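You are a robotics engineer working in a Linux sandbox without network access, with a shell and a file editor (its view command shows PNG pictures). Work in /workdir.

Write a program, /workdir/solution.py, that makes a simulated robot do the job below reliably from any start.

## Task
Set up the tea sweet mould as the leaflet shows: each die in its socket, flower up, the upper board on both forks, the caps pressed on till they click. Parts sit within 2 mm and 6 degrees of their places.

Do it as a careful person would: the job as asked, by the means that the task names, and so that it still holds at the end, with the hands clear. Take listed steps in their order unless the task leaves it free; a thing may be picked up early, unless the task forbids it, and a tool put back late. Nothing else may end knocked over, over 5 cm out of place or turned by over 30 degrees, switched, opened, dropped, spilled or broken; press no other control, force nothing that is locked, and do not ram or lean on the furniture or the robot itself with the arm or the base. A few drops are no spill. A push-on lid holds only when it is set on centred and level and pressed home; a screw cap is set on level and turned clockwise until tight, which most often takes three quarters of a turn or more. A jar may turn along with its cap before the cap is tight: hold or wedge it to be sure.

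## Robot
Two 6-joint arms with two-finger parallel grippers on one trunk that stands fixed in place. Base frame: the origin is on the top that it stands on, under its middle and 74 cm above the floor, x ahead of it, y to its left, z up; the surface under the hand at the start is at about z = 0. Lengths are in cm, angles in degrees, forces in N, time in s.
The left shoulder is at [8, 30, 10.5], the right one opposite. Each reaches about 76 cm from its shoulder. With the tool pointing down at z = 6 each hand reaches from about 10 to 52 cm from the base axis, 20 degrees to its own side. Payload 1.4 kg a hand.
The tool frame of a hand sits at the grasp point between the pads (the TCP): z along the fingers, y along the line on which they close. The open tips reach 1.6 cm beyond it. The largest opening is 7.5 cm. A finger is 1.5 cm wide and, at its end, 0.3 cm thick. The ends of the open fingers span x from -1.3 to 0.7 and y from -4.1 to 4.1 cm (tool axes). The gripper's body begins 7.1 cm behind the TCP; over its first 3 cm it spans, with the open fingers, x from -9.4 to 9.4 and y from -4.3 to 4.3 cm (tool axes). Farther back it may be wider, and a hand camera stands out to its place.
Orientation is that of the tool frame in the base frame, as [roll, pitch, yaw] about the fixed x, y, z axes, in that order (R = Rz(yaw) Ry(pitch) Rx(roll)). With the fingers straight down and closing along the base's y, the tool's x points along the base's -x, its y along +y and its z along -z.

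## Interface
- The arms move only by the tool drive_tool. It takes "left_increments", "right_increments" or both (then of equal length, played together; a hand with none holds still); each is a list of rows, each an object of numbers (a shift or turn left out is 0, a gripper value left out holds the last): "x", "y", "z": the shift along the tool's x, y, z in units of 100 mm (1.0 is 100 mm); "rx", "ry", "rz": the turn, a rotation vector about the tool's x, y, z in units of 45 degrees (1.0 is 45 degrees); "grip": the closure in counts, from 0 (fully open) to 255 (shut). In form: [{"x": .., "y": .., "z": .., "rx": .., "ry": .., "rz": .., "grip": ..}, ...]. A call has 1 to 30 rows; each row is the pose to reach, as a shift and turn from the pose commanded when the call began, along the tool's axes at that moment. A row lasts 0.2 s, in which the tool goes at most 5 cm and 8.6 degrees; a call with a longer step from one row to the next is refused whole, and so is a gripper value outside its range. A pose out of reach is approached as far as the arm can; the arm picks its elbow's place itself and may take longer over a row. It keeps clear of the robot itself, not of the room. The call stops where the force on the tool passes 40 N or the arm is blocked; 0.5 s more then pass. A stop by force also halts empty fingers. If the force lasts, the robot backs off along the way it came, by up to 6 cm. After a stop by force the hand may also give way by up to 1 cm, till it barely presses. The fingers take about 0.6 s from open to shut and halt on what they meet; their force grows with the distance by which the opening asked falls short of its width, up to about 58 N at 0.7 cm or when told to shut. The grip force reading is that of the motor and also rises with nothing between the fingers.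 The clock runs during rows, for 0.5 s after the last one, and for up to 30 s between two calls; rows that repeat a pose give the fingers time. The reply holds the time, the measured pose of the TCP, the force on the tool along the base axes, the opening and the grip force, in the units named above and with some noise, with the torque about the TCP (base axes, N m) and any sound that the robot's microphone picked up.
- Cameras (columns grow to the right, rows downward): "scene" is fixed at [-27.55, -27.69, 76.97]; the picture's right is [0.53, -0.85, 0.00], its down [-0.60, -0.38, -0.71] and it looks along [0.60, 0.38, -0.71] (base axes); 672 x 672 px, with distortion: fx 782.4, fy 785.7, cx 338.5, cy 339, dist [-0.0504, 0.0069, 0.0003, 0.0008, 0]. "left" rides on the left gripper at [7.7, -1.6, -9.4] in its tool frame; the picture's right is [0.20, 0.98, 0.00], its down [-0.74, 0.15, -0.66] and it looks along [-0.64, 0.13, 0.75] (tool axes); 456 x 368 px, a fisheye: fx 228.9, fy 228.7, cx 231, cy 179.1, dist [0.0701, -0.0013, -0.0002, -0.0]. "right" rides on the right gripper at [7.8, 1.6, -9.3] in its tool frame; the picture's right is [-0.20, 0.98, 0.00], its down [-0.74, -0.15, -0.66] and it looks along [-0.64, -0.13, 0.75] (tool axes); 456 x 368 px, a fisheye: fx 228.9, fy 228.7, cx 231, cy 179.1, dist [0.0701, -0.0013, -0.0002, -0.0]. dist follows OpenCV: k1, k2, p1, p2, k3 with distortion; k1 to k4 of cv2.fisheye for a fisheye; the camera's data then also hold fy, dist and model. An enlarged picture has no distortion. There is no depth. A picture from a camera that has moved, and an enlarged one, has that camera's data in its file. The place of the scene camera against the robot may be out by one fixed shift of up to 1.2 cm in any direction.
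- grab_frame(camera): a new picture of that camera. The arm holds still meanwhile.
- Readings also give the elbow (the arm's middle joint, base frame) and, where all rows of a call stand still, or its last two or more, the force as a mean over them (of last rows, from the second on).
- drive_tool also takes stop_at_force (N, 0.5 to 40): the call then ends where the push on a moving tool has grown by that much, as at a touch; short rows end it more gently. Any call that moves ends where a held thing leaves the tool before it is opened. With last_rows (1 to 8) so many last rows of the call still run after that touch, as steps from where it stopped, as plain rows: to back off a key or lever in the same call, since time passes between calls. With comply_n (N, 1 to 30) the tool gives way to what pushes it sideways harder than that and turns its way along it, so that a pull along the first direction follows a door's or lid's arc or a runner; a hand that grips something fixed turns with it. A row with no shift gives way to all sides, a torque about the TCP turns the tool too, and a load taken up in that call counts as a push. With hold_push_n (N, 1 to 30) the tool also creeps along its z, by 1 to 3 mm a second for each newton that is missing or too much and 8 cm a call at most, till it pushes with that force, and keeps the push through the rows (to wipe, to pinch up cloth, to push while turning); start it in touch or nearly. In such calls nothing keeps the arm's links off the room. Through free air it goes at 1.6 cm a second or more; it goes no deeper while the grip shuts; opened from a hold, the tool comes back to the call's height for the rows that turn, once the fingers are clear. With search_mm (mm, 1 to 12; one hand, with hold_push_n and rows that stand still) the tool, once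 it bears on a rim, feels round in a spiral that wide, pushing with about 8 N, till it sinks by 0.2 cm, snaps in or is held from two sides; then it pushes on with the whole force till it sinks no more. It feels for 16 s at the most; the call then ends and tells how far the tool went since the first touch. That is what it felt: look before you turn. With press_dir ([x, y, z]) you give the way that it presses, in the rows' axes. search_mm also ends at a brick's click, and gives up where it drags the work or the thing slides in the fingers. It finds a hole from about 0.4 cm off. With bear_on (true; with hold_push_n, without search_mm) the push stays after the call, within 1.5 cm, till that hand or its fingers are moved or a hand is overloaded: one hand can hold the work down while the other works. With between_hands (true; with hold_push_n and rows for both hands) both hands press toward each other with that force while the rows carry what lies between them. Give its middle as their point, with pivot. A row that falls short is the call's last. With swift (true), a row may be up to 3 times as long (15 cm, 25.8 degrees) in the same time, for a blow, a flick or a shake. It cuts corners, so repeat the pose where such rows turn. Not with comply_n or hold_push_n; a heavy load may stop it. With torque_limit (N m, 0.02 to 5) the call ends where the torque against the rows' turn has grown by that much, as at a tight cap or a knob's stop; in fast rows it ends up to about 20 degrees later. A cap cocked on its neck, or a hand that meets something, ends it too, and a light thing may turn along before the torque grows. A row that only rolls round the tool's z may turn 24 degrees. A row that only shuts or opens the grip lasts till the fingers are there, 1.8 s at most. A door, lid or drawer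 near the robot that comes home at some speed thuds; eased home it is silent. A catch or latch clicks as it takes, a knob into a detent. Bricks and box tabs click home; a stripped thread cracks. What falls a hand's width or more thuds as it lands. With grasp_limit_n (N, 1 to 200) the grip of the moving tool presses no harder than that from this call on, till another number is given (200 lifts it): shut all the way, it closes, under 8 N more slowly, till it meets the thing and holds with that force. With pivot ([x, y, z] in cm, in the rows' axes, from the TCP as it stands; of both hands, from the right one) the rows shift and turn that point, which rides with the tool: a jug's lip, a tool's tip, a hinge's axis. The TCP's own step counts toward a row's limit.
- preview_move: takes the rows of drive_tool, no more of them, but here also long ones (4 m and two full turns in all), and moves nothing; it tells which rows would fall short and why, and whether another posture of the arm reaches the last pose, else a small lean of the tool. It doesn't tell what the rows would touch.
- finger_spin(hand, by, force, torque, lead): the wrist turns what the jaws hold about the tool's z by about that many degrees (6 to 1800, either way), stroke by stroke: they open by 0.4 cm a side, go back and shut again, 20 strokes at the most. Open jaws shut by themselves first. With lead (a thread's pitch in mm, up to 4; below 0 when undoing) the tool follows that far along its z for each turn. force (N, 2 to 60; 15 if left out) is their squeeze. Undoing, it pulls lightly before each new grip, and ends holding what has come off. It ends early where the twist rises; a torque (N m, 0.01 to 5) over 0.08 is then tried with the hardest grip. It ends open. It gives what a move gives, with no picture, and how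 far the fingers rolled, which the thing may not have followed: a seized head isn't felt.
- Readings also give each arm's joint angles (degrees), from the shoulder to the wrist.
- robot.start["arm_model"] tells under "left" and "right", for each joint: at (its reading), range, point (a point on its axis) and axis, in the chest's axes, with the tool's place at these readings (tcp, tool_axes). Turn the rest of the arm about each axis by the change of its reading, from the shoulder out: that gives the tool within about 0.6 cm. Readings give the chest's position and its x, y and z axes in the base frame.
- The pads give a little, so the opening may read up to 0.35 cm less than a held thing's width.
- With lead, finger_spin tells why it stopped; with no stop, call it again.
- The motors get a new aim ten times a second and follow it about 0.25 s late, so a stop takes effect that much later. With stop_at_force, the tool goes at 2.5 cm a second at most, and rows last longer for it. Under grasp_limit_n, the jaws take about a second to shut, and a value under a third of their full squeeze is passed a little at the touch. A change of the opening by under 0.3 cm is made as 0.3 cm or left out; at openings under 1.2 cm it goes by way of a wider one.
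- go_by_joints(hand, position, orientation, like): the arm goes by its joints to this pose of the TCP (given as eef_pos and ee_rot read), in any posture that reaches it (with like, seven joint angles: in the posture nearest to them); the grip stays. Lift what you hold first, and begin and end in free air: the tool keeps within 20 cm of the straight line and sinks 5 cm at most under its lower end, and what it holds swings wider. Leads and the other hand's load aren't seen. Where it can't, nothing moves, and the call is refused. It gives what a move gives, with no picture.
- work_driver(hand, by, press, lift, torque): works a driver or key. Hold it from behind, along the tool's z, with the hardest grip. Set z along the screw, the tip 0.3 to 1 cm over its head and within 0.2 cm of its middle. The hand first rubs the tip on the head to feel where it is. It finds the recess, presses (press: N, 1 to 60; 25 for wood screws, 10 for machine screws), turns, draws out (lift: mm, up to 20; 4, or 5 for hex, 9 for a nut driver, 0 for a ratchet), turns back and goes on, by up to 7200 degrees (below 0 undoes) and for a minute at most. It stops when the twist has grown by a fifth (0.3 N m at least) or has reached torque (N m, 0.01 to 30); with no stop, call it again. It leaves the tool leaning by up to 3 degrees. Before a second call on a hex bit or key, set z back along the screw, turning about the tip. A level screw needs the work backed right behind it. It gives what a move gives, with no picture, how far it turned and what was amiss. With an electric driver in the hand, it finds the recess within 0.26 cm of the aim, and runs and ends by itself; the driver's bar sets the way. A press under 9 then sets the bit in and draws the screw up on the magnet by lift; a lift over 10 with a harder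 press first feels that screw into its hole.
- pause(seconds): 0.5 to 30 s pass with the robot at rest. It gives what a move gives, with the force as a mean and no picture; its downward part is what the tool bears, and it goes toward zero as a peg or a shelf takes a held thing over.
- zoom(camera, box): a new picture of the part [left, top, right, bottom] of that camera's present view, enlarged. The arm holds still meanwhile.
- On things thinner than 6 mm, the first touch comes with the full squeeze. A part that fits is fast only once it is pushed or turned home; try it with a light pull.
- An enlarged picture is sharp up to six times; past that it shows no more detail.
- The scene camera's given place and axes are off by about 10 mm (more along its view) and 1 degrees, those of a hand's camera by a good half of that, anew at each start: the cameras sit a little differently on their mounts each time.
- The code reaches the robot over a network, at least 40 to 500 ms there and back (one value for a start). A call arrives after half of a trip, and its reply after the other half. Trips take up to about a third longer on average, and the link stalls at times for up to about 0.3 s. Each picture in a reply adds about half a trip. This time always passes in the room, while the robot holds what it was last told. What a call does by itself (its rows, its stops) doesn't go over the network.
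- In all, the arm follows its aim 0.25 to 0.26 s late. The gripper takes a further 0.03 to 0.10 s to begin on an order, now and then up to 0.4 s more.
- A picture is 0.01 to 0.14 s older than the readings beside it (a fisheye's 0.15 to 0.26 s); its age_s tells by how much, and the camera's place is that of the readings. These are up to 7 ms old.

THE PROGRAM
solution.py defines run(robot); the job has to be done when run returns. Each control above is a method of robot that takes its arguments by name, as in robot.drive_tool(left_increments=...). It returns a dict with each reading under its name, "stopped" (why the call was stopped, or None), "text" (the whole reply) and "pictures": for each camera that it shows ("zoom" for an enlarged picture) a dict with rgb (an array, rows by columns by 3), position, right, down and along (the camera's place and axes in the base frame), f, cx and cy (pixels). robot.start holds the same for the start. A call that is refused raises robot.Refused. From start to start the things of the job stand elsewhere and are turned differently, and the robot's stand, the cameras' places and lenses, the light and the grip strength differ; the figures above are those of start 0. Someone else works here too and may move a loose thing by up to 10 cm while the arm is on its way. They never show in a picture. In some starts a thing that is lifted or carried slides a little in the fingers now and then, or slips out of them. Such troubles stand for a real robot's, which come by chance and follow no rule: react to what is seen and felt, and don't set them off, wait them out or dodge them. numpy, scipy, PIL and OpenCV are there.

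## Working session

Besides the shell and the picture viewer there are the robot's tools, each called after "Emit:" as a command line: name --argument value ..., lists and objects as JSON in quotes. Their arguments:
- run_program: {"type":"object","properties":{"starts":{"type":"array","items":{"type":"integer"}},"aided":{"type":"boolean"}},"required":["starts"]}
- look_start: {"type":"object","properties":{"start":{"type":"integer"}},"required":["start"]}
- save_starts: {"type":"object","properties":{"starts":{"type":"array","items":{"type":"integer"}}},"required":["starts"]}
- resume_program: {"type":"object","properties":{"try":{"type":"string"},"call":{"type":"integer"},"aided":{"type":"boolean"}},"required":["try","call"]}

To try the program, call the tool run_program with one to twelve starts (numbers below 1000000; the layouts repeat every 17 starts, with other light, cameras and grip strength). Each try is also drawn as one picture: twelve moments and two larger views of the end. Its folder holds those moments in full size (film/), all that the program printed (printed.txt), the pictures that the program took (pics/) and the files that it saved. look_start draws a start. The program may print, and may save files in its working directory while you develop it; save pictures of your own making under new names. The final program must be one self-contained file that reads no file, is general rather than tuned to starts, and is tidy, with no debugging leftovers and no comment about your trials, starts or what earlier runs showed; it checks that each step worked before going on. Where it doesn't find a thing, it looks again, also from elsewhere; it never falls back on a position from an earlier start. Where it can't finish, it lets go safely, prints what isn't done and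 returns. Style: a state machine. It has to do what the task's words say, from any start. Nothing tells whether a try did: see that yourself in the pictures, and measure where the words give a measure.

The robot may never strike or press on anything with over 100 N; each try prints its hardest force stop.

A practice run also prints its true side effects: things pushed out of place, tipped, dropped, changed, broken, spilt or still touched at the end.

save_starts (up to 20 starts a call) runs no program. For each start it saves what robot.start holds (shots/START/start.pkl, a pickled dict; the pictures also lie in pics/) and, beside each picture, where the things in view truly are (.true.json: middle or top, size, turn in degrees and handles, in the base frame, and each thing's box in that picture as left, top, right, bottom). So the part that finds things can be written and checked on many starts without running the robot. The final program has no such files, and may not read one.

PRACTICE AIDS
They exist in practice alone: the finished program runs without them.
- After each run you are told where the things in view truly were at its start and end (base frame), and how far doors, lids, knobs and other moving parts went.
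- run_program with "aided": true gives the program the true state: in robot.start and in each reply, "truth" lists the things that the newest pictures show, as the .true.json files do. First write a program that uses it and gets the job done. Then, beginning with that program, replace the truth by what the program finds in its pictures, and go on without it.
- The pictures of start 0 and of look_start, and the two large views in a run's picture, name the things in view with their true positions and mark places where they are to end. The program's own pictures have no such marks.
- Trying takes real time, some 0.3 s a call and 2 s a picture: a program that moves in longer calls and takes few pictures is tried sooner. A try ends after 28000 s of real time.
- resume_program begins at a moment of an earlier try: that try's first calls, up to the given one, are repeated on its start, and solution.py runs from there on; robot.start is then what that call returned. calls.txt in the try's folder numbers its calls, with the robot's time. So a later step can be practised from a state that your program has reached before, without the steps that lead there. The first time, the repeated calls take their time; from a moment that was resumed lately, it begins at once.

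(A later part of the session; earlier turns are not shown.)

```bash
cd /workdir && cat parts/a_kin.py; sed -n 1,100p parts/b_shapes.py; sed -n 110,175p parts/b_shapes.py; sed -n 300,360p parts/b_shapes.py
```

```text
"""Assembles the tea sweet mould: five dies, two forks, the upper board and two caps.

Lengths are in cm and angles in radians. A pose is a 4 x 4 matrix.
"""
import functools
import math
import re

import cv2
import numpy as np
from scipy.sparse.csgraph import dijkstra
from scipy.spatial import ConvexHull
from scipy.spatial.transform import Rotation

DEG = math.pi / 180


# ---------------------------------------------------------------- poses

def pose(position=(0, 0, 0), rotation=None):
    T = np.zeros(np.shape(position)[:-1] + (4, 4)) + np.eye(4)
    T[..., :3, 3] = position
    if rotation is not None:
        T[..., :3, :3] = rotation
    return T


def shift(x=0.0, y=0.0, z=0.0):
    return pose((x, y, z))


def turn(axis, angle):
    """A turn about the x, y or z axis."""
    i, j = {'x': (1, 2), 'y': (2, 0), 'z': (0, 1)}[axis]
    T = np.zeros(np.shape(angle) + (4, 4)) + np.eye(4)
    T[..., i, i] = T[..., j, j] = np.cos(angle)
    T[..., j, i] = np.sin(angle)
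    T[..., i, j] = -T[..., j, i]
    return T


def flat_pose(x, y, yaw, z=0.0):
    return shift(x, y, z) @ turn('z', yaw)


def inv(T):
    return np.linalg.inv(T)


def apply(T, points):
    """The points as moved by a pose, or by each of a stack of poses."""
    origin = T[:3, 3] if T.ndim == 2 else T[:, None, :3, 3]
    return np.asarray(points, float) @ T[..., :3, :3].swapaxes(-1, -2) + origin


def rotvec(R):
    return Rotation.from_matrix(R[..., :3, :3]).as_rotvec()


def rotmat(vector):
    return cv2.Rodrigues(np.asarray(vector, float))[0]


def twist(T):
    """The shift and rotation vector of a pose."""
    return np.r_[T[:3, 3], rotvec(T)]


def from_twist(x):
    return pose(x[:3], rotmat(x[3:]))


def adjoint(T):
    """Takes a small twist from a frame's own axes to those of its parent."""
    R = T[:3, :3]
    return np.block([[R, np.cross(T[:3, 3], R.T).T], [np.zeros((3, 3)), R]])


def spread(shifts, degrees, frame=np.eye(4)):
    """The covariance of a twist with these standard deviations along and about the frame's axes."""
    root = adjoint(frame) * np.r_[np.ones(3) * shifts, np.ones(3) * degrees * DEG]
    return root @ root.T


def blend(A, B, share):
    """The pose that lies this share of the way from A to B."""
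    return A @ from_twist(twist(inv(A) @ B) * share)


def yaw_of(T):
    return math.atan2(T[1, 0] - T[0, 1], T[0, 0] + T[1, 1])


def levelled(T):
    return flat_pose(T[0, 3], T[1, 3], yaw_of(T))


def tilt_of(T):
    return math.acos(np.clip(T[2, 2], -1, 1))


def wrap(angle, period=2 * math.pi):
    return (angle + period / 2) % period - period / 2


def norm(vectors):
    return np.linalg.norm(vectors, axis=-1)


def unit(vectors):
    return np.asarray(vectors, float) / np.maximum(norm(vectors), 1e-12)[..., None]


def ramp(values, low, high):
    return np.clip((values - low) / (high - low), 0, 1)


# ---------------------------------------------------------------- kinematics

HANDS = ('left', 'right')
SIDE = {'left': 1, 'right': -1}
OTHER = {'left': 'right', 'right': 'left'}
SHOULDER = (2.0, 10.5)
UPPER_ARM = 26.4
FOREARM = (-6.0, 24.5)
WRIST = 7.4
WRIST_TO_TCP = np.array([4.39, 0.0, 16.63])


def arm_base(hand):
    return np.array([6.0, 30.0 * SIDE[hand], 0.0])


def joint_limits(hand):
    swing = (-173, 148) if hand == 'left' else (-148, 173)
    return np.array([swing, (-88, 118), (2, 175), (-88, 88), (-88, 88), (-118, 118)]).T * DEG


def parked(hand):
    return np.array([60 * SIDE[hand], -22, 98, 80, 0, 0]) * DEG


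def link_poses(hand, q):
    """Poses of the shoulder, elbow, forearm's end, wrist and tool at joint angles q."""
    q = np.asarray(q).T
    shoulder = pose(arm_base(hand)) @ turn('z', q[0]) @ shift(SHOULDER[0], 0, SHOULDER[1]) @ turn('y', q[1])
    elbow = shoulder @ shift(z=UPPER_ARM) @ turn('y', q[2])
    end = elbow @ shift(FOREARM[0], 0, FOREARM[1]) @ turn('y', q[3])
    wrist = end @ shift(z=WRIST) @ turn('x', q[4])
    return shoulder, elbow, end, wrist, wrist @ turn('z', q[5]) @ pose(WRIST_TO_TCP)


def tool_pose(hand, q):
    return link_poses(hand, q)[-1]


def joint_twists(hand, q):
    """The twist in the base frame that each joint makes, as columns."""
    shoulder, elbow, end, wrist, _ = link_poses(hand, q)
    frames = pose(arm_base(hand)), shoulder, elbow, end, wrist, wrist
    return np.array([adjoint(T)[:, axis] for T, axis in zip(frames, (5, 4, 4, 4, 3, 5))]).T


def solve_joints(hand, T):
    """Joint angles (elbow up, limits not checked) for tool poses; not a number beyond the arm's length."""
    x, y, z = np.moveaxis(T[..., :3, 3] - T[..., :3, :3] @ WRIST_TO_TCP - arm_base(hand), -1, 0)
    swing = np.arctan2(y, x)
    R = turn('z', -swing) @ T
    pitch = np.arctan2(R[..., 0, 2], R[..., 2, 2]) % (2 * math.pi)
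    out = np.hypot(x, y) - WRIST * np.sin(pitch) - SHOULDER[0]
    up = z - WRIST * np.cos(pitch) - SHOULDER[1]
    forearm = math.hypot(*FOREARM)
    cosine = (out * out + up * up - UPPER_ARM ** 2 - forearm ** 2) / (2 * UPPER_ARM * forearm)
    bend = np.arccos(np.where(abs(cosine) < 1, cosine, np.nan))
    lean = np.arctan2(out, up) - np.arctan2(forearm * np.sin(bend), UPPER_ARM + forearm * cosine)
    elbow = bend - math.atan2(*FOREARM)
    return np.stack([swing, lean, elbow, pitch - lean - elbow,
                     -np.arcsin(np.clip(R[..., 1, 2], -1, 1)), np.arctan2(R[..., 1, 0], R[..., 1, 1])], -1)
# ---------------------------------------------------------------- shapes

BODY, RIM, PAINT, DETAIL, PART = range(5)  # kinds of edges
UP = np.array([0.0, 0.0, 1.0])


def polygon(corners, half_x, half_y=None):
    angles = np.arange(corners) * 2 * math.pi / corners
    return np.c_[half_x * np.cos(angles), (half_y or half_x) * np.sin(angles)]


def rectangle(x0, x1, y0, y1):
    return np.array([(x0, y0), (x1, y0), (x1, y1), (x0, y1)], float)


def side_normals(outline):
    return unit((np.roll(outline, -1, 0) - outline)[:, ::-1] * [1, -1])


def ring(outline, z, grow=0.0):
    """An anticlockwise outline at height z, its sides moved outward by grow."""
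    after = side_normals(outline)
    before = np.roll(after, 1, 0)
    mitre = (after + before) / (1 + (after * before).sum(1, keepdims=True))
    return np.c_[outline + grow * mitre, np.full(len(outline), float(z))]


def prism(outline, z0, z1):
    return np.vstack([ring(outline, z0), ring(outline, z1)])


def convex(points):
    """The faces of the points' convex hull, as rows (normal, offset); inside is negative."""
    faces = ConvexHull(points).equations
    return faces[np.unique(faces.round(4) + 0.0, axis=0, return_index=True)[1]]


def place_solids(solids, T, grow=0.0):
    back = inv(T)
    return [faces @ back - [0, 0, 0, grow] for faces in solids]


def hidden(points, eye, solids):
    """Which of the points the solids hide from the eye. One that holds the eye hides nothing."""
    result = np.zeros(len(points), bool)
    for faces in solids:
        at_eye = (faces[:, :3] @ eye + faces[:, 3])[:, None]
        if at_eye.max() < 0:
            continue
        slope = faces[:, :3] @ (points - eye).T
        crossing = -at_eye / np.where(slope == 0, 1e-12, slope)
        enter = np.where(slope < 0, crossing, 0).max(0)
        leave = np.where(slope >= 0, crossing, 1).min(0)
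        result |= np.maximum(enter, 0) < np.minimum(leave, 1)
    return result


class Body:
    """The room that something takes: convex solids that hide what is behind, and boxes to keep clear of."""

    def __init__(self, *blocks):
        self.solids, self.hulls, self.boxes = [], [], []
        for block in blocks:
            self.add_block(*block)

    def add_solid(self, points):
        self.solids.append(convex(points))
        self.hulls.append(points)

    def add_box(self, x0, x1, y0, y1, z0, z1, rounding=0.0, frame=np.eye(4)):
        low, high = np.array([x0, y0, z0]), np.array([x1, y1, z1])
        self.boxes.append((frame @ pose((low + high) / 2), (high - low) / 2, rounding))

    def add_block(self, x0, x1, y0, y1, z0, z1, rounding=0.0, frame=np.eye(4)):
        self.add_solid(apply(frame, prism(rectangle(x0, x1, y0, y1), z0, z1)))
        self.add_box(x0, x1, y0, y1, z0, z1, rounding, frame)


class Shape(Body):
    """A kind of thing: points along its edges, and how it may lie and be gripped. Its origin is under its middle."""

    def __init__(self, colour, outline, height, turns=1, spacing=0.14):
        super().__init__()
        self.colour, self.outline, self.height, self.spacing = colour, outline, height, spacing
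        self.middle = UP * height / 2
        self.radius = norm(ring(outline, height / 2)).max()
        self.skin = np.vstack([np.linspace(a, b, math.ceil(norm(b - a) / 1.2), endpoint=False)
                               for points in (ring(outline, 0), ring(outline, height))
                               for a, b in zip(points, np.roll(points, -1, 0))])
        self.symmetries = turn('z', np.arange(turns) * 2 * math.pi / turns)
        self.edges = np.zeros((0, 5, 3))  # point, direction, outward, and the normals of both faces
        self.kinds = np.zeros(0, int)
        self.rests = [np.eye(4)]
        self.grasps = []  # tool pose, width, cost
        self.slot = ()  # points in a slot in the top face, and points beside it

    def add_rest(self, rotation, height):
        """A way to lie on the table, with the middle at this height."""
        self.rests.append(shift(z=height) @ rotation @ pose(-self.middle))


    def add_edge(self, a, b, face_a, face_b, kind, outward=None):
        count = max(1, round(norm(b - a) / self.spacing))
        rows = np.empty((count, 5, 3))
        rows[:, 0] = a + (np.arange(count)[:, None] + 0.5) / count * (b - a)
        rows[:, 1:] = unit(b - a), face_a + face_b if outward is None else outward, face_a, face_b
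        self.edges = np.vstack([self.edges, rows])
        self.kinds = np.r_[self.kinds, [kind] * count]

    def add_loft(self, rings, kind=BODY, first=0):
        """The edges of a body whose sections are the rings, from the bottom up."""
        bands = [unit(np.cross(np.roll(low, -1, 0) - low, high - low)) for low, high in zip(rings, rings[1:])]
        faces = [np.tile(-UP, (len(rings[0]), 1))] + bands + [np.tile(UP, (len(rings[0]), 1))]
        for level, points in enumerate(rings):
            for i in range(len(points)):
                if level >= first:
                    self.add_edge(points[i - 1], points[i], faces[level][i - 1], faces[level + 1][i - 1], kind)
                if level:
                    self.add_edge(rings[level - 1][i], points[i], faces[level][i - 1], faces[level][i], kind)

    def add_patch(self, outline, z, kind, grow=0.0):
        """The border of a dark patch or a hole in a top face."""
        points = ring(outline, z, grow)
        for a, b, normal in zip(points, np.roll(points, -1, 0), side_normals(outline)):
            self.add_edge(a, b, UP, UP, kind, np.r_[normal, 0])

    def visible(self, T, blockers=(), backdrop=()):
        """Points, directions, outward normals and kinds of the edges that a camera sees of the shape at T.

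        The backdrop is what has the shape's own colour, so that an outline in front of it is faint.
        """
        eye = inv(T)[:3, 3]
        points, along, outward, face_a, face_b = self.edges.transpose(1, 0, 2)
        sight = unit(eye - points)
        front_a, front_b = (face_a * sight).sum(1), (face_b * sight).sum(1)
        fold = (face_a * face_b).sum(1)
        outline = (front_a > 0) != (front_b > 0)
        inner = (np.minimum(front_a, front_b) > 0.15) & ((fold < 0.3) | (fold > 0.9999))
        chosen = np.flatnonzero(outline | inner)
        chosen = chosen[~hidden(points[chosen], eye, place_solids(self.solids, np.eye(4), -0.03))]
        chosen = chosen[~hidden(apply(T, points[chosen]), np.zeros(3), blockers)]
        across = unit(np.cross(along[chosen], sight[chosen]))
        across *= np.sign((across * outward[chosen]).sum(1, keepdims=True))
        seen = apply(T, points[chosen])
        faint = inner[chosen] | hidden(9 * seen, np.zeros(3), backdrop)
        kinds = np.where(faint & (self.kinds[chosen] == BODY), DETAIL, self.kinds[chosen])
        return seen, along[chosen] @ T[:3, :3].T, across @ T[:3, :3].T, kinds


class Assembly(Shape):
    """A shape with others fixed to it, each given with its pose."""

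    def __init__(self, base, parts):
        super().__init__(base.colour, base.outline, base.height, spacing=base.spacing)
        self.parts = [(base, np.eye(4)), *parts]

    def visible(self, T, blockers=(), backdrop=()):
        solids = [place_solids(shape.solids, T @ place, -0.03) for shape, place in self.parts]
        found = []
        for i, (shape, place) in enumerate(self.parts):
            others = [(self.parts[j][0].colour, solid) for j in range(len(solids)) if j != i for solid in solids[j]]
            *edges, kinds = shape.visible(T @ place, [*(solid for _, solid in others), *blockers],
                                          [solid for colour, solid in others if colour == shape.colour])
            found.append((*edges, np.where((kinds == BODY) & (shape.colour != self.colour), PART, kinds)))
        return tuple(np.concatenate(column) for column in zip(*found))



def leaflet_shape():
    shape = Shape('white', rectangle(-21, 21, -9.65, 9.65), 26.5, spacing=0.5)
    sheet = rectangle(-21, 21, 0, 29.7)
    front = shift(y=-9.65) @ turn('x', 63 * DEG)
    shape.add_loft([apply(front, ring(sheet, z)) for z in (-0.1, 0)])
    shape.add_solid(np.vstack([ring(shape.outline, 0), apply(front, ring(sheet, 0))]))
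    shape.add_box(-21.5, 21.5, 0, 30.5, -4, 0.4, frame=front)
    shape.add_box(-21.5, 21.5, 0, 10, 0, 19)
    return shape


SHAPES = {kind: die_shape(kind) for kind in DIES}
SHAPES.update(fork=fork_shape(), cap=cap_shape(), upper=upper_shape(), lower=lower_shape(), leaflet=leaflet_shape())

# sections of a finger: z, from x, to x, from y, to y
FINGER = ((-3.84, -4.91, 0.77, 0.21, 1.56), (-1.61, -2.79, 0.75, 0.02, 0.66), (1.18, -0.6, 0.61, 0.0, 0.26))
FINGER_ROOM = ((-6.8, -9.3, 0.8, 0, 2.3), (-4.9, -9.3, 0.8, 0, 2.3), (-3.7, -5.3, 0.8, 0, 1.7),
               (-1.5, -3.1, 0.8, 0, 0.75), (1.5, -0.5, 0.7, 0, 0.3))


def finger_rings(sections, gap):
    """For each finger, its sections at this opening."""
    return [[ring(rectangle(x0, x1, *sorted((side * (gap / 2 + y0), side * (gap / 2 + y1)))), z)
             for z, x0, x1, y0, y1 in sections] for side in (-1, 1)]


def fingers_shape(gap):
    shape = Shape('black', rectangle(-4, 1, -4, 4), 1)
    for rings in finger_rings(FINGER, gap):
        shape.add_loft(rings, first=2)
    return shape


@functools.cache
def gripper_body(gap):
    body = Body((-9.3, 0.3, -4.3, 4.3, -8.6, -6.5), (-7.3, -1.5, -2.9, 2.9, -19, -8.6, 2.9),
                (-1.5, 9.8, -3.4, 3.4, -13.5, -10.9))
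    body.add_box(-9.3, 0.8, -gap / 2 - 2.3, gap / 2 + 2.3, -6.8, 1.6)
    for rings in finger_rings(FINGER_ROOM, gap):
        for pair in zip(rings, rings[1:]):
            body.add_solid(np.vstack(pair))
    return body


BRASS_AND_LABEL = Body((-2.8, 2.8, -3.7, -3.5, 0.3, 3.3),
                       *((x - 0.6, x + 0.6, -0.6, 0.6, BOARD_TOP, POST_TOP) for x in (-POST_X, POST_X)))
LINKS = (Body((-3.5, 3.5, -4, 4, -3.5, 30)), Body((-9.5, -2.5, -4, 4, -2, 28)), Body((-9.3, 3, -3.5, 3.5, -3, 10.7)))
LEAFLET_ROOM = Body((28, 95, -60, 60, 0, 27))  # where the leaflet may stand
WALL = Body((-200, 200, 0, 100, 0, 150))
ARM_FOOT = Body((-3.6, 3.6, -10, 10, 0, 2), (-4.5, 4.5, -4.5, 4.5, 0, 14, 4.5))
FOOT_ROOM = Body((-3.6, 3.6, -10.8, 10.8, 0, 5.4))  # the robot keeps its hands out of this
MAST = Body((-5, 5, -5, 5, 0, 6.5, 5), (-18.5, -13.5, -2.5, 2.5, 54, 68), (-16, -8, -7, 7, 63, 73))
MAST.add_block(-2.3, 2.3, -2.3, 2.3, 0, 53, 2.3, shift(z=5) @ turn('y', -17 * DEG))
```

```bash
cd /workdir && cat parts/c_vision.py parts/d_belief.py
```

```text
# ---------------------------------------------------------------- pictures

def sample(image, pixels):
    pixels = pixels.astype(np.float32)
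    return cv2.remap(image, pixels[..., 0], pixels[..., 1], cv2.INTER_LINEAR, borderMode=cv2.BORDER_REPLICATE)


def paper_map(grey, light):
    """How much each pixel looks like printed paper: grey, near fine dark print, and as light as the ground of that."""
    ground = cv2.morphologyEx(light, cv2.MORPH_CLOSE, np.ones((7, 7)))
    ink = (ground - light > 0.35) & (ground > -0.1) & (cv2.blur(grey, (15, 15)) > 0.6)
    ink &= cv2.blur(ink.astype(np.float32), (71, 71)) > 0.025
    if not ink.any():
        return 0 * grey
    near = [cv2.dilate(ink.astype(np.uint8), np.ones((size, size))) for size in (15, 221)]
    return grey * near[1] * ramp(light - np.percentile(light[near[0] > 0], 75), -0.4, -0.05).astype(np.float32)


class Picture:
    """A picture with its lens, and maps of the parts' colours, judged against the table's."""

    def __init__(self, data, table_colour=None):
        self.pose = pose(data['position'], Rotation.from_matrix(
            np.array([data['right'], data['down'], data['along']]).T).as_matrix())
        self.focal = np.array([data['f'], data.get('fy', data['f'])])
        self.centre = np.array([data['cx'], data['cy']])
        self.fisheye = data.get('model') == 'fisheye'
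        self.distortion = data.get('dist', (0, 0))
        self.size = np.array(data['rgb'].shape[1::-1])
        self.rgb = cv2.GaussianBlur(data['rgb'].astype(np.float32), (0, 0), 0.8)
        logs = np.log(self.rgb + 6)
        tint = logs[..., :2] - logs[..., 1:]
        if table_colour is None:
            likely = (abs(tint[..., 0] - 0.27) < 0.18) & (tint[..., 1] < tint[..., 0] - 0.06) & (logs[..., 1] > 4)
            table_colour = np.median(np.dstack([tint, logs[..., 1]])[likely], 0) if likely.sum() > 500 \
                else np.array([0.23, 0.07, 4.8])
        self.table_colour = table_colour
        red, yellow = (tint - table_colour[:2]).astype(np.float32).transpose(2, 0, 1)
        light = (logs[..., 1] - table_colour[2]).astype(np.float32)
        self.maps = {
            'yellow': ramp(yellow - 0.6 * np.maximum(red, 0), 0.08, 0.22) * ramp(red, 0.42, 0.25)
            * ramp(light, -1.9, -1.4),
            'wood': ramp(red + 0.3 * yellow, 0.15, 0.4) * ramp(red, 0.12, 0.25) * ramp(light, -0.1, -0.5),
            'red': ramp(red - 1.2 * yellow, 0.4, 0.7) * ramp(light + 2 * red, -1.4, -0.8),
            'white': paper_map(ramp(red, -0.06, -0.12) * ramp(yellow, 0.16, 0.08), light),
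            'black': ramp(red, 0.1, -0.05) * ramp(light, -0.5, -0.9),
            'light': logs.mean(2),
        }

    def silhouettes(self, shape, distance):
        """The map of the colour of a shape at this distance, with the patches of paint on it filled in."""
        size = 2 * int(0.45 * self.focal[0] / max(distance, 5)) + 1 if PAINT in shape.kinds else 1
        return cv2.morphologyEx(self.maps[shape.colour], cv2.MORPH_CLOSE, np.ones((size, size)))

    def pixels(self, points):
        """Where points of the camera's frame show."""
        off_axis = np.maximum(np.hypot(points[..., 0], points[..., 1]), 1e-9)
        if self.fisheye:
            r = np.arctan2(off_axis, points[..., 2])
        else:
            r = np.minimum(off_axis / np.maximum(points[..., 2], 1e-3), 20)
        r = r * (1 + self.distortion[0] * r ** 2 + self.distortion[1] * r ** 4)
        return self.centre + self.focal * points[..., :2] * (r / off_axis)[..., None]

    def rays(self, pixels):
        flat = (np.asarray(pixels, float) - self.centre) / self.focal
        r = bent = np.linalg.norm(flat, axis=-1, keepdims=True)
        for _ in range(6):
            r = bent / (1 + self.distortion[0] * r ** 2 + self.distortion[1] * r ** 4)
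        angle = r if self.fisheye else np.arctan(r)
        return np.concatenate([unit(flat) * np.sin(angle), np.cos(angle)], -1)

    def shows(self, pixels, border=3):
        inside = ((pixels > border) & (pixels < self.size - 1 - border)).all(-1)
        if self.fisheye:
            inside &= np.linalg.norm(pixels - self.centre, axis=-1) < 1.12 * self.focal[0] - border
        return inside

    def pixel_motion(self, points, pivot):
        """How the points' pixels move (N x 2 x 6) with a small shift and turn in the pivot's frame."""
        here = self.pixels(points)
        lens = np.stack([self.pixels(points + 1e-4 * axis) - here for axis in pivot[:3, :3].T], -1) / 1e-4
        return np.concatenate([lens, np.cross(apply(inv(pivot), points)[:, None], lens)], -1)


class Fit:
    """The pose of a shape in a camera's frame, found in pictures that were all taken from one place.

    The doubt is the covariance of the guess, in the shape's own frame. The lenience is the trust in an outline at
    which gloss or shade hides the shape's colour.
    """

    def __init__(self, shape, pictures, guess, doubt, blockers=(), backdrop=(), lenience=0.0):
        self.shape, self.pictures, self.guess = shape, pictures, guess
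        self.blockers, self.backdrop, self.lenience = blockers, backdrop, lenience
        self.doubt = doubt + spread(0.003, 0.01)
        self.stiffness = inv(self.doubt)
        self.offset = np.zeros(6)
        self.overlap = self.quality = self.paint = self.sharpness = self.expected = 0.0
        self.held_back, self.error = np.zeros(6), self.doubt

    @property
    def pose(self):
        return self.guess @ from_twist(self.offset)

    def miss(self, expected):
        """The twist from an expected pose to the one that the pictures give without the pull of the guess."""
        return twist(inv(expected) @ self.pose) + self.held_back

    def _edges(self):
        return self.shape.visible(self.pose, self.blockers, self.backdrop)

    def _step(self, change):
        self.offset = twist(from_twist(self.offset) @ from_twist(change))

    def search(self, tolerance, count=1200):
        """A random search for the pose at which the outline parts the shape's colour from the rest."""
        picture = self.pictures[-1]
        colour, light = picture.silhouettes(self.shape, norm(self.guess[:3, 3])), picture.maps['light']
        random = np.random.default_rng(0)
        trials = random.normal(size=(count, 6)) @ np.linalg.cholesky(self.doubt).T
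        for width in tolerance * np.array([1.5, 1.2, 0.9, 0.6, 0.4]):
            points, _, across, kinds = self._edges()
            usable = np.flatnonzero((kinds <= RIM) & picture.shows(picture.pixels(points)))
            if len(usable) < 8:
                break
            usable = random.permutation(usable)[:220]
            points, across, rim = points[usable], across[usable], kinds[usable] == RIM
            here = picture.pixels(points)
            outward = picture.pixels(points + width * across) - here
            motion = picture.pixel_motion(points, self.pose)
            trials[0] = 0
            moved = here + (trials @ motion.reshape(-1, 6).T).reshape(len(trials), -1, 2)
            score = np.maximum(sample(colour, moved - outward) - sample(colour, moved + outward), 0)
            if rim.any():
                at, out = moved[:, rim], 0.7 * outward[rim]
                score[:, rim] = ramp(sample(light, at + out) - sample(light, at - out), 0.05, 0.35) \
                    * sample(colour, at + out)
            offsets = self.offset + trials
            score = score.mean(1) - 0.004 * (offsets @ self.stiffness * offsets).sum(1)
            best = trials[np.argsort(-score)[:max(4, len(trials) // 40)]]
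            self.overlap = score.max()
            self._step(best[0])
            effect = np.einsum('ni,nij->nj', outward / (outward ** 2).sum(1, keepdims=True), motion)
            scatter = inv(8 * effect.T @ effect / len(effect) + 4 * self.stiffness)
            trials = (best - best[0])[random.integers(len(best), size=count // 2)] \
                + random.normal(size=(count // 2, 6)) @ np.linalg.cholesky(scatter).T
        return self

    def _match(self, picture, edges, reach):
        """For each edge point: its motion across the edge, and the three likeliest steps in colour near it."""
        keep = picture.shows(picture.pixels(edges[0]), 4)
        points, along, across, kinds = (part[keep] for part in edges)
        if not len(points):
            return None
        here = picture.pixels(points)
        tangent = unit(picture.pixels(points + 0.01 * along) - here)
        normal = tangent[:, ::-1] * [1, -1]
        scale = ((picture.pixels(points + 0.01 * across) - here) * normal).sum(1) / 0.01
        normal *= np.sign(scale)[:, None]
        scale = abs(scale)
        half = int(np.clip(reach * np.median(scale), 2, 30)) + 4
        steps = np.arange(-half, half + 1.0)
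        line = here[:, None] + normal[:, None] * steps[:, None]
        profile = sum(sample(picture.rgb, line + tangent[:, None] * s) for s in (-1.3, 0, 1.3)) / 3
        change = profile[:, 2:] - profile[:, :-2]
        size = np.linalg.norm(change, axis=2)
        before, peak, after = size[:, 1:-3], size[:, 2:-2], size[:, 3:-1]
        strength = ((peak >= before) & (peak > after)) * ramp(peak, 2.5, 6 + 0.12 * profile[:, 3:-3].mean(2))
        colour = sample(picture.maps[self.shape.colour], line)
        inside, outside = colour[:, :-6], colour[:, 6:]
        brighter = change[:, 2:-2].sum(2) > 0
        strength *= np.choose(kinds[:, None], [np.maximum(ramp(inside - outside, 0.05, 0.5), self.lenience),
                                               np.where(brighter, 1, 0.5) * ramp(outside + self.lenience, -0.2, 0.5),
                                               brighter * ramp(peak, 8, 25), 0.6, 0.7])
        where = steps[3:-3] + 0.5 * (after - before) / np.maximum(2 * peak - before - after, 1e-6)
        top = np.argsort(-strength * (1 - 0.3 * abs(steps[3:-3]) / half), axis=1)[:, :3]
        motion = np.einsum('ni,nij->nj', normal, picture.pixel_motion(points, self.pose))
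        return (motion, np.clip(np.take_along_axis(where, top, 1), -half, half),
                np.take_along_axis(strength, top, 1), scale, kinds, normal)

    def _slot_contrast(self, T):
        """How much the shape's slot, with the shape at T, stands out from what is beside it; nan if it is hidden."""
        picture, colours = self.pictures[0], []
        for points in self.shape.slot:
            points = apply(T, points)
            pixels = picture.pixels(points)
            pixels = pixels[picture.shows(pixels) & ~hidden(points, np.zeros(3), self.blockers)]
            if len(pixels) < 6:
                return math.nan
            colours.append(np.log(np.median(sample(picture.rgb, pixels[None])[0], 0) + 6))
        return norm(colours[0] - colours[1])

    def _slot_is_opposite(self):
        return self.shape.slot and (self._slot_contrast(self.pose @ turn('z', math.pi))
                                    > 2 * self._slot_contrast(self.pose) + 0.3)

    def refine(self, reaches=(0.35, 0.18, 0.08)):
        """Pulls the shape's edges onto the edges in the pictures, and judges the outcome."""
        for reach in reaches:
            edges = self._edges()
            found = [match for match in (self._match(p, edges, reach) for p in self.pictures) if match]
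            if not found:
                return self
            motion, where, strength, scale, kinds, normal = (np.concatenate(part) for part in zip(*found))
            change = np.zeros(6)
            for share in (0.7, 0.55, 0.45, 0.35, 0.3, 0.25):
                blur = np.hypot(share * reach * scale, 0.6)
                miss = where - (motion @ change)[:, None]
                trust = strength * np.exp(-0.5 * (miss / blur[:, None]) ** 2)
                weight = trust / (trust.sum(1, keepdims=True) + 0.25) / blur[:, None] ** 2 / 3
                information = motion.T @ (motion * weight.sum(1)[:, None])
                change += np.linalg.solve(information + self.stiffness,
                                          motion.T @ (weight * miss).sum(1) - self.stiffness @ (self.offset + change))
            pull = self.stiffness @ (self.offset + change)
            self._step(change)

        hit = (strength * (abs(miss) < np.hypot(0.36 * self.shape.spacing * scale, 0.9)[:, None])).max(1) > 0.3
        sure = (kinds != DETAIL) & ((kinds != PAINT) | (scale > 14))
        length = np.clip(scale / np.percentile(scale, 70), 0.2, 1)
        every, matched = (normal.T * (length * which) @ normal for which in (sure, sure & hit))
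        worst_way = np.linalg.eigvals(np.linalg.solve(every + 3 * np.eye(2), matched + np.eye(2))).real.min()
        self.quality = (worst_way + np.trace(matched) / (np.trace(every) + 5)) / 2
        self.paint = hit[kinds == PAINT].sum() / ((kinds == PAINT).sum() + 5)
        if (sure & (kinds == PAINT)).sum() > 40 and self.paint < 0.12 or self._slot_is_opposite():
            self.quality /= 3  # the thing is the other way round
        self.expected = max((match[4] != DETAIL).sum() for match in found) * self.shape.spacing
        self.sharpness = np.percentile(scale, 85)

        error = inv(information + inv(spread(3, 30)))
        self.held_back = error @ pull
        middle = edges[0].mean(0)
        size = 2.5 * norm(edges[0].std(0)) + 0.1
        depth = np.r_[middle @ self.pose[:3, :3], 0, 0, 0] * (0.02 + 0.5 / self.sharpness) / size
        self.error = 4 * error + np.outer(depth, depth) + spread(0.015, 2.5 / size, pose(apply(inv(self.pose), middle)))
        return self


def rough_poses(shape, rest, picture, camera, rays):
    """The likeliest poses of a shape that lies in one way, with its middle on one of the rays, which fall by 1."""
    middle = apply(rest, shape.middle)
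    spots = camera[:3, 3] + rays * (camera[2, 3] - middle[2]) - middle
    centre = np.median(spots, 0)
    period = 2 * math.pi / (len(shape.symmetries) if abs(rest[2, 2]) > 0.9 else 1)
    width, colour = 0.25 + shape.radius / 25, picture.silhouettes(shape, norm(centre - camera[:3, 3]))
    found = []
    for yaw in np.linspace(0, period, math.ceil(period * shape.radius / width / 2), endpoint=False):
        T = turn('z', yaw) @ rest
        points, _, across, kinds = shape.visible(inv(camera) @ pose(centre) @ T)
        outline = np.flatnonzero(kinds == BODY)
        outline = outline[::len(outline) // 70 + 1]
        if len(outline) < 8:
            return []
        moved = points[outline] + ((spots - centre) @ camera[:3, :3])[:, None]
        inner, outer = (picture.pixels(moved + step * across[outline]) for step in (-width, width))
        score = (np.maximum(sample(colour, inner) - sample(colour, outer), 0) * picture.shows(outer)).mean(1)
        found.append((score.max(), pose(spots[score.argmax()]) @ T))
    found.sort(key=lambda pair: -pair[0])
    best = [T for score, T in found[:3] if score > 0.75 * found[0][0]] or [found[0][1]]
    return best + [pose(T[:3, 3] + T[:3, :3] @ shape.middle) @ turn('z', math.pi) @ pose(rotation=T[:3, :3])
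                   @ pose(-shape.middle) for T in best[:2] if period > 6]


# ---------------------------------------------------------------- belief

OFFSETS = np.array([0.2, 0.3, 0.3, 3.2, 2.2, 3.2]) * DEG  # by which the readings of the joints may be off
PLAY = np.array([0.08, 0.06, 0.06, 0.12, 0.1, 0.1]) * DEG  # what each move leaves unknown of the joints
BACKLASH = 0.12 * DEG  # of the first joint, to either side
MOST_MAKEUP = 9 * DEG  # the most by which any joint makes up for the offsets of the others


class Belief:
    """A Kalman filter over the errors of the arms and cameras and the poses of the things.

    Each entry is a pose in its parent's frame, or six joint errors. A hand's name stands for its true tool frame.
    """

    def __init__(self):
        self.value, self.parent, self.block = {}, {}, {}
        self.covariance = np.zeros((0, 0))
        self.readings, self.backlash, self.levers = {}, {}, {}

    def set(self, name, value, doubt, parent=None):
        if name not in self.block:
            self.block[name] = slice(len(self.covariance), len(self.covariance) + 6)
            self.covariance = np.pad(self.covariance, (0, 6))
        block = self.block[name]
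        self.covariance[block] = self.covariance[:, block] = 0
        self.covariance[block, block] = doubt
        self.value[name], self.parent[name] = value, parent

    def loosen(self, name, doubt):
        self.covariance[self.block[name], self.block[name]] += doubt

    def add_arm(self, hand, q):
        """Round the posture q, the offsets of the joints turn the tool much more than they shift it."""
        self.readings[hand], self.backlash[hand] = q, 0.0
        tcp = pose(tool_pose(hand, q)[:3, 3])
        self.set(hand + ' base', np.eye(4), spread(0.5, 0.3, tcp))
        self.set(hand + ' offsets', np.zeros(6), np.diag(OFFSETS ** 2))
        self.set(hand + ' play', np.zeros(6), np.diag(PLAY ** 2))
        self.levers[hand] = adjoint(inv(tcp))[:3] @ joint_twists(hand, q)
        tie = np.eye(len(self.covariance))
        tie[self.block[hand + ' base'], self.block[hand + ' offsets']][:3] = -self.levers[hand]
        self.covariance = tie @ self.covariance @ tie.T

    def move(self, hand, q):
        """Takes in new joint readings. An error that is unusually large also changes with the posture."""
        travel = q - self.readings[hand]
        self.readings[hand] = q
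        self.backlash[hand] = np.clip(self.backlash[hand] - travel[0], -BACKLASH, BACKLASH)
        kept = math.exp(-norm(travel) / (4 * DEG))
        block = self.block[hand + ' play']
        self.value[hand + ' play'] *= kept
        self.covariance[block] *= kept
        self.covariance[:, block] *= kept
        self.loosen(hand + ' play', np.diag(PLAY ** 2) * (1 - kept ** 2))
        self.loosen(hand + ' offsets', np.diag(PLAY ** 2) * 0.2 * norm(travel))
        excess = np.maximum(abs(self.levers[hand] @ self.value[hand + ' offsets']) - 1.3, 0)
        self.loosen(hand + ' base', spread(0.06 * excess + 0.02 * norm(excess), 0) * norm(travel[:4]))

    def _slack(self, hand, q):
        """By how much the true joint angles exceed the readings q."""
        slack = np.zeros_like(q) + self.value[hand + ' offsets'] + self.value[hand + ' play']
        slack[..., 0] += self.backlash[hand]
        slack[..., 1] += (0.26 + 0.41 * np.sin(q[..., 1])) * DEG
        return slack

    def _drift(self, hand, T):
        """The shift of a tool at T that each offset leaves, where the other joints can't make up for them."""
        probe = pose(self.levers[hand] @ self.value[hand + ' offsets'] / 1000)
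        needed = abs(solve_joints(hand, probe @ T) - solve_joints(hand, T)).max(-1) * 1000
        return np.multiply.outer(1 - MOST_MAKEUP / np.fmax(needed, MOST_MAKEUP), self.levers[hand])

    def _root(self, hand, T):
        """What takes the arm, with its tool at T, to where it truly is."""
        return self.value[hand + ' base'] @ pose(self._drift(hand, T) @ self.value[hand + ' offsets'])

    def links(self, hand, q):
        """The true link poses at the readings q."""
        links = link_poses(hand, q + self._slack(hand, q))
        return self._root(hand, links[-1]) @ links

    def joints(self, hand, T):
        """The readings at which the tool truly is at T."""
        tool = inv(self.value[hand + ' base']) @ T
        for _ in range(4):
            tool = inv(self._root(hand, tool)) @ T
        q = solve_joints(hand, tool)
        return q - self._slack(hand, q)

    def _locate(self, name):
        """A frame's pose, and the twist in the base frame that each error gives it."""
        if name is None:
            return np.eye(4), np.zeros((6, len(self.covariance)))
        if name in HANDS:
            T, effect = self._locate(name + ' base')
            q = self.readings[name] + self._slack(name, self.readings[name])
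            effect[:, self.block[name + ' offsets']] = effect[:, self.block[name + ' play']] = \
                adjoint(T) @ joint_twists(name, q)
            tool = tool_pose(name, q)
            drift = self._drift(name, tool)
            effect[:3, self.block[name + ' offsets']] += drift
            return T @ pose(drift @ self.value[name + ' offsets']) @ tool, effect
        T, effect = self._locate(self.parent[name])
        T = T @ self.value[name]
        effect[:, self.block[name]] = adjoint(T)
        return T, effect

    def pose(self, name, frame=None):
        return inv(self._locate(frame)[0]) @ self._locate(name)[0]

    def _effect(self, name, frame):
        T, effect = self._locate(name)
        return adjoint(inv(T)) @ (effect - self._locate(frame)[1])

    def doubt(self, name, frame=None):
        """The covariance, in its own axes, of one frame's pose in another."""
        effect = self._effect(name, frame)
        return effect @ self.covariance @ effect.T

    def attach(self, name, parent, doubt):
        """From now on the thing moves with this parent."""
        self.set(name, self.pose(name, parent), doubt, parent)

    def surprise(self, name, frame, fit):
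        """By how many standard deviations a measured pose is off the expected one."""
        miss = fit.miss(self.pose(name, frame))
        return math.sqrt(miss @ np.linalg.solve(self.doubt(name, frame) + fit.error, miss))

    def measure(self, name, frame, fit, extra_error=0.0):
        """Takes in a measured pose of one frame in another."""
        before, change = dict(self.value), np.zeros(len(self.covariance))
        for _ in range(3):
            effect = self._effect(name, frame)
            shared = effect @ self.covariance
            gain = np.linalg.solve(shared @ effect.T + fit.error + extra_error, shared).T
            change = gain @ (fit.miss(self.pose(name, frame)) + effect @ change)
            for key, value in before.items():
                step = change[self.block[key]]
                self.value[key] = value + step if value.ndim == 1 else value @ from_twist(step)
        self.covariance -= gain @ shared
        self.covariance = (self.covariance + self.covariance.T) / 2
```

```bash
cd /workdir && sed -n '1,17p;35,134p;177,330p' parts/e_world.py
```

```text
# ---------------------------------------------------------------- seeing

SURE_FIT, CLEAR_FIT, GOOD_FIT, BAD_FIT = 0.8, 0.7, 0.55, 0.4
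UNLIKELY = 4.5  # standard deviations
NEAR = 14
LEAST_AREA = {'white': 150, 'wood': 25, 'yellow': 2.0, 'red': 1.2}  # of a patch that may be a thing


def read_pose(reply, hand):
    return pose(reply[hand + '_eef_pos'], Rotation.from_euler('xyz', reply[hand + '_ee_rot'], True).as_matrix())


def level_doubt(T, shifts, degrees):
    """The doubt of a thing at T that may have slid and turned on a level surface."""
    return spread((shifts, shifts, 0.02), (0.1, 0.1, degrees), pose(rotation=T[:3, :3].T))


        self.seen = set()


class World:
    """What the robot knows of itself and the things, and the looking that keeps it up to date."""

    def __init__(self, robot):
        self.robot = robot
        self.belief, self.random = Belief(), np.random.default_rng(0)
        self.leaflet, self.lower = Thing('leaflet', 'leaflet'), Thing('lower board', 'lower')
        self.upper = Thing('upper board', 'upper')
        self.things = [self.leaflet, self.lower, self.upper]
        self.things += [Thing(f'{kind} die', kind) for kind in DIES]
        self.things += [Thing(f'{kind} {number}', kind) for kind in ('fork', 'cap') for number in (1, 2)]
        self.gap = {}
        self.puzzles = []  # spots where something showed that couldn't be told
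        cameras = {name: Picture(data).pose for name, data in robot.start['pictures'].items()}
        self.belief.set('scene camera', cameras['scene'], spread((0.9, 0.9, 1.3), 0.9))
        for hand in HANDS:
            tool = read_pose(robot.start, hand)
            self.belief.add_arm(hand, solve_joints(hand, tool))
            self.belief.set(hand + ' camera', inv(tool) @ cameras[hand], spread(0.7, 0.4), hand)
        self.read(robot.start)

    def read(self, reply):
        for hand in HANDS:
            self.belief.move(hand, solve_joints(hand, read_pose(reply, hand)))
            self.gap[hand] = reply[hand + '_finger_gap']

    def pose(self, thing):
        return self.belief.pose(thing.name)

    def travelled(self, thing, T):
        """How far the thing is, at most, from where it would be at T."""
        return norm(apply(self.pose(thing) - T, thing.shape.skin)).max()

    def holder(self, thing):
        parent = self.belief.parent.get(thing.name)
        return parent if thing.known and parent in HANDS else None

    def laden(self, hand):
        return any(self.holder(thing) == hand for thing in self.things)

    def loose(self):
        return [thing for thing in self.things if thing.known and not thing.seat and not self.holder(thing)]

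    def robot_bodies(self, postures):
        """The robot's bodies with their poses. Of the arms, only those count whose joint readings are given."""
        bodies = [(MAST, np.eye(4))] + [(ARM_FOOT, pose(arm_base(hand))) for hand in HANDS]
        for hand, q in postures.items():
            links = self.belief.links(hand, q)
            bodies += [*zip(LINKS, links), (gripper_body(round(self.gap[hand], 1)), links[-1])]
        return bodies

    def parts(self, thing):
        """The things that are seated on this one."""
        return [part for part in self.things if part.seat and thing is self.lower]

    def look_of(self, thing):
        parts = [(part.shape, self.belief.pose(part.name, thing.name)) for part in self.parts(thing)]
        return Assembly(thing.shape, parts) if parts else thing.shape

    def blockers(self, frame=None, skip=None, hands=HANDS):
        """The solids of the robot and of the things, in a frame."""
        back = inv(self.belief.pose(frame))
        margin = 1.0 if frame == 'scene camera' else 0.1
        solids = [solid for body, T in self.robot_bodies({hand: self.belief.readings[hand] for hand in hands})
                  for solid in place_solids(body.solids, back @ T, margin)]
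        others = [thing for thing in self.things if thing not in (skip, *self.parts(skip))]
        return solids + self._solids(frame, others, -0.03)

    def _solids(self, frame, things, margin):
        return [solid for thing in things if thing.known and (self.lower.known or not thing.seat)
                for solid in place_solids(thing.shape.solids, self.belief.pose(thing.name, frame), margin)]

    def grab(self, camera):
        return View(camera, self.robot.grab_frame(camera=camera)['pictures'][camera])

    def enlarge(self, view, points):
        """A list with an enlarged picture of these points of the camera's frame; empty if they are out of view."""
        pixels, size = view.picture.pixels(points), view.picture.size
        pixels = pixels[view.picture.shows(pixels, -10)]
        if not len(pixels):
            return []
        half = np.clip(0.6 * np.ptp(pixels, axis=0).max() + 6, size[0] / 12, size[1] / 2)
        middle = np.clip((pixels.min(0) + pixels.max(0)) / 2, half, size - half)
        reply = self.robot.zoom(camera=view.camera, box=[int(v) for v in np.r_[middle - half, middle + half]])
        return [Picture(reply['pictures']['zoom'], view.picture.table_colour)]

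    def see_fingers(self, hand):
        """Finds where the hand's camera sits, from the fingers in its picture."""
        view, shape = self.grab(hand), fingers_shape(self.gap[hand])
        guess = self.belief.pose(hand, view.frame)
        pictures = [view.picture] + self.enlarge(view, apply(guess, shape.edges[:, 0]))
        fit = Fit(shape, pictures, guess, self.belief.doubt(hand, view.frame)).search(0.25).refine()
        note('fingers', hand, fit=fit)  # dev
        if fit.quality > GOOD_FIT:
            self.belief.measure(hand, view.frame, fit, spread(0.02, 1.0))
        return fit.quality > GOOD_FIT

        if unexpected(best):
            note('  MOVED', name)  # dev
            belief.loosen(name, self._stirred(thing, 0.8, 0.7))
        belief.measure(name, view.frame, best, spread(0.5, 3) * (thing is self.leaflet))
        view.seen.add(thing)
        return True

    def _stirred(self, thing, shifts, swing):
        """The doubt of a thing that may have shifted by so much, and turned so that its ends swung by so much."""
        degrees = swing / thing.shape.radius / DEG
        if self.belief.parent[thing.name]:
            return spread(shifts, degrees + 5 * swing, pose(thing.shape.middle))
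        return level_doubt(self.pose(thing), shifts, degrees)

    def on_table(self, points, margin=0.0):
        """Which of the points are over the table, at the back of which the leaflet stands."""
        x, y, _ = apply(inv(levelled(self.pose(self.leaflet))), points).T
        return (abs(x) < 65 - margin) & (abs(y + 28) < 39 - margin)

    def table_grid(self):
        """Points all over the part of the table that is in reach."""
        points = np.mgrid[0:76:4, -72:73:4, 1:2].reshape(3, -1).T.astype(float)
        points = points[np.hypot(points[:, 0] - 6, abs(points[:, 1]) - 30) < 68]
        return points[self.on_table(points, 4)] if self.leaflet.known else points

    def unseen(self, view, points):
        """Those of the points that the view doesn't show well."""
        seen = apply(inv(self.belief.pose(view.frame)), points)
        shown = view.picture.shows(view.picture.pixels(seen), 20) & (norm(seen) < view.picture.focal[0] / 5.5)
        return points[~shown | hidden(seen, np.zeros(3), self.blockers(view.frame))]

    def scan(self, view, near=None):
        """Checks the loose things that the view shows, and looks in it for the others; if asked, near a spot only."""
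        for thing in sorted(self.loose(), key=lambda thing: thing is not self.lower):
            if thing in view.seen or near is not None and (
                    thing is self.leaflet or norm(apply(self.pose(thing), thing.shape.skin) - near).min() > NEAR):
                continue
            if self.track(thing, view) is False and thing is not self.leaflet:
                note('  GONE', thing.name)  # dev
                thing.known = False
        for colour in LEAST_AREA:
            if (colour == 'white') == self.leaflet.known:
                continue
            tried = np.zeros(view.picture.size[::-1], bool)
            for _ in range(12):
                sought = [thing for thing in self.things if thing.shape.colour == colour
                          and not (thing in view.seen or thing.seat or self.holder(thing))]
                pixels = self._strange_patch(view, colour, tried, near) if sought else None
                if pixels is None:
                    break
                if not self._identify(view, sought, pixels):
                    tried[pixels[:, 1], pixels[:, 0]] = True

    def _strange_patch(self, view, colour, tried, near):
        """The pixels of the largest patch of a colour that no known thing accounts for."""
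        picture, camera = view.picture, self.belief.pose(view.frame)
        mask = cv2.morphologyEx((picture.maps[colour] > 0.5).astype(np.uint8), cv2.MORPH_CLOSE, np.ones((3, 3)))
        pixels = np.argwhere(mask & ~tried)[:, ::-1]
        rays = picture.rays(pixels)
        distance = camera[2, 3] / np.maximum(-rays @ camera[2, :3], 0.2)
        points = rays * distance[:, None]
        x, y, _ = apply(camera, points).T
        keep = picture.shows(pixels) & (x > -8) & (np.hypot(x - 6, abs(y) - 30) < (110 if colour == 'white' else 78))
        if self.leaflet.known:
            keep &= self.on_table(apply(camera, points), -5)
        if near is not None:
            keep &= np.hypot(x - near[0], y - near[1]) < NEAR
        same = [thing for thing in self.things if thing.shape.colour in (colour, 'white', 'red')]
        bodies = self.robot_bodies(self.belief.readings) if colour == 'white' else []
        if colour == 'yellow' and self.lower.known:
            bodies.append((BRASS_AND_LABEL, self.pose(self.lower)))
        solids = self._solids(view.frame, same, 0.5)
        solids += [solid for body, T in bodies for solid in place_solids(body.solids, inv(camera) @ T, 0.5)]
        keep[keep] = ~hidden(points[keep], np.zeros(3), solids)
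        area = np.zeros(mask.shape)
        area[pixels[keep, 1], pixels[keep, 0]] = (distance[keep] / picture.focal[0]) ** 2
        mask = cv2.morphologyEx((area > 0).astype(np.uint8), cv2.MORPH_OPEN, np.ones((5, 5)))
        labels = cv2.connectedComponents(mask)[1]
        areas = np.bincount(labels.ravel(), (area * mask).ravel())
        return np.argwhere(labels == areas.argmax())[:, ::-1] if areas.max() > LEAST_AREA[colour] else None

    def _identify(self, view, sought, pixels):
        """Tries each kind of thing of its colour on a patch, and takes in the one that fits if it is sought."""
        camera, colour, random = self.belief.pose(view.frame), sought[0].shape.colour, self.random
        small = colour in ('yellow', 'red')
        seeds = random.choice(pixels, 200 if small else 900)
        rays = view.picture.rays(seeds + random.normal(size=seeds.shape) * 0.25 * pixels.std(0)) @ camera[:3, :3].T
        rays /= np.maximum(-rays[:, 2:], 0.1)
        spots = camera[:3, 3] + rays * (camera[2, 3] - 2)
        pictures = [view.picture]
        if colour != 'white':
            pictures = self.enlarge(view, apply(inv(camera), spots + 1.5 * unit(random.normal(size=spots.shape))))
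            pictures += [] if small and pictures else [view.picture]
        blockers = self.blockers(view.frame)
        backdrop = self._solids(view.frame, [thing for thing in self.things if thing.shape.colour == colour], 0.05)
        fallen = {thing.kind for thing in sought if thing.may_have_fallen and not thing.known}
        kinds = {thing.kind: self.look_of(thing) for thing in self.things if thing.shape.colour == colour}
        levels = self._levels(camera[:3, 3], np.median(rays, 0))
        upright = [(kind, np.eye(4)) for kind in kinds]
        otherwise = [(kind, shift(z=level) @ rest) for kind in kinds if kind in fallen
                     for level in levels for rest in SHAPES[kind].rests[0 if level else 1:]]
        results = []
        for ways in (upright, otherwise):
            for kind, rest in ways:
                shape = kinds[kind]
                for T in rough_poses(shape, rest, pictures[-1], camera, rays):
                    self.belief.set('candidate', T, level_doubt(T, 0.2 + shape.radius / 15, 30 / shape.radius + 1))
                    guess = self.belief.pose('candidate', view.frame)
                    height_doubt = T[2, :3] @ self.belief.doubt('candidate', view.frame)[:3, :3] @ T[2, :3]
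                    sight = np.r_[inv(guess)[:3, 3] / camera[2, 3], 0, 0, 0]
                    doubt = self.belief.doubt('candidate') + spread(0.1, 1.0) + height_doubt * np.outer(sight, sight)
                    fit = Fit(shape, pictures, guess, doubt, blockers, backdrop, 0.4 * (colour == 'wood'))
                    fit.search(2 * shape.spacing, 500).refine()
                    results.append((fit.quality + 0.2 * fit.paint - 0.08 * (rest[2, 2] < 0.9), fit, kind, T))
            if not results:
                return False
            score, fit, kind, T = max(results, key=lambda result: result[0])
            if fit.quality > SURE_FIT + 0.05:
                break
        rival = max((result[0] for result in results if result[2] != kind), default=0)
        note('identify', kind, view.camera, 'rival', rival, T[:3, 3], yaw_of(T) / DEG, tilt_of(T) / DEG, fit=fit)  # dev
        found = camera @ fit.pose
        distances = {thing: norm(self.pose(thing)[:2, 3] - found[:2, 3]) if thing.known else 3
                     for thing in sought if thing.kind == kind and (fit.quality > SURE_FIT or not thing.known)}
        if fit.quality < GOOD_FIT + 0.1 * small or score < rival + 0.05 or fit.expected < 2.2 * fit.shape.radius \
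                or min(distances.values(), default=NEAR) >= NEAR:
            self.puzzles.append(np.median(spots, 0))
            return False
        thing = min(distances, key=distances.get)
        T = pose(np.r_[found[:2, 3], T[2, 3]]) @ turn('z', yaw_of(found @ inv(T))) @ pose(rotation=T[:3, :3])
        self.belief.set(thing.name, T, level_doubt(T, 5, 20) + (spread(0.5, 3) if thing is self.leaflet else 0))
        self.belief.measure(thing.name, view.frame, fit)
        thing.known = True
        view.seen.add(thing)
        return True

    def _levels(self, eye, ray):
        """The heights of the surfaces that a thing seen along a ray may lie on. The ray falls by 1."""
        levels = [0.0]
        for board in self.things:
            if board.known and board.shape.colour == 'wood' and not self.holder(board):
                T = self.pose(board)
                top = T[2, 3] + board.shape.height
                spot = apply(inv(T), eye + ray * (eye[2] - top - 1.3))
                if (abs(spot[:2]) < board.shape.outline.max(0) + 1.5).all():
                    levels += [top, SOCKET_FLOOR] if board is self.lower else [top]
        return levels
```

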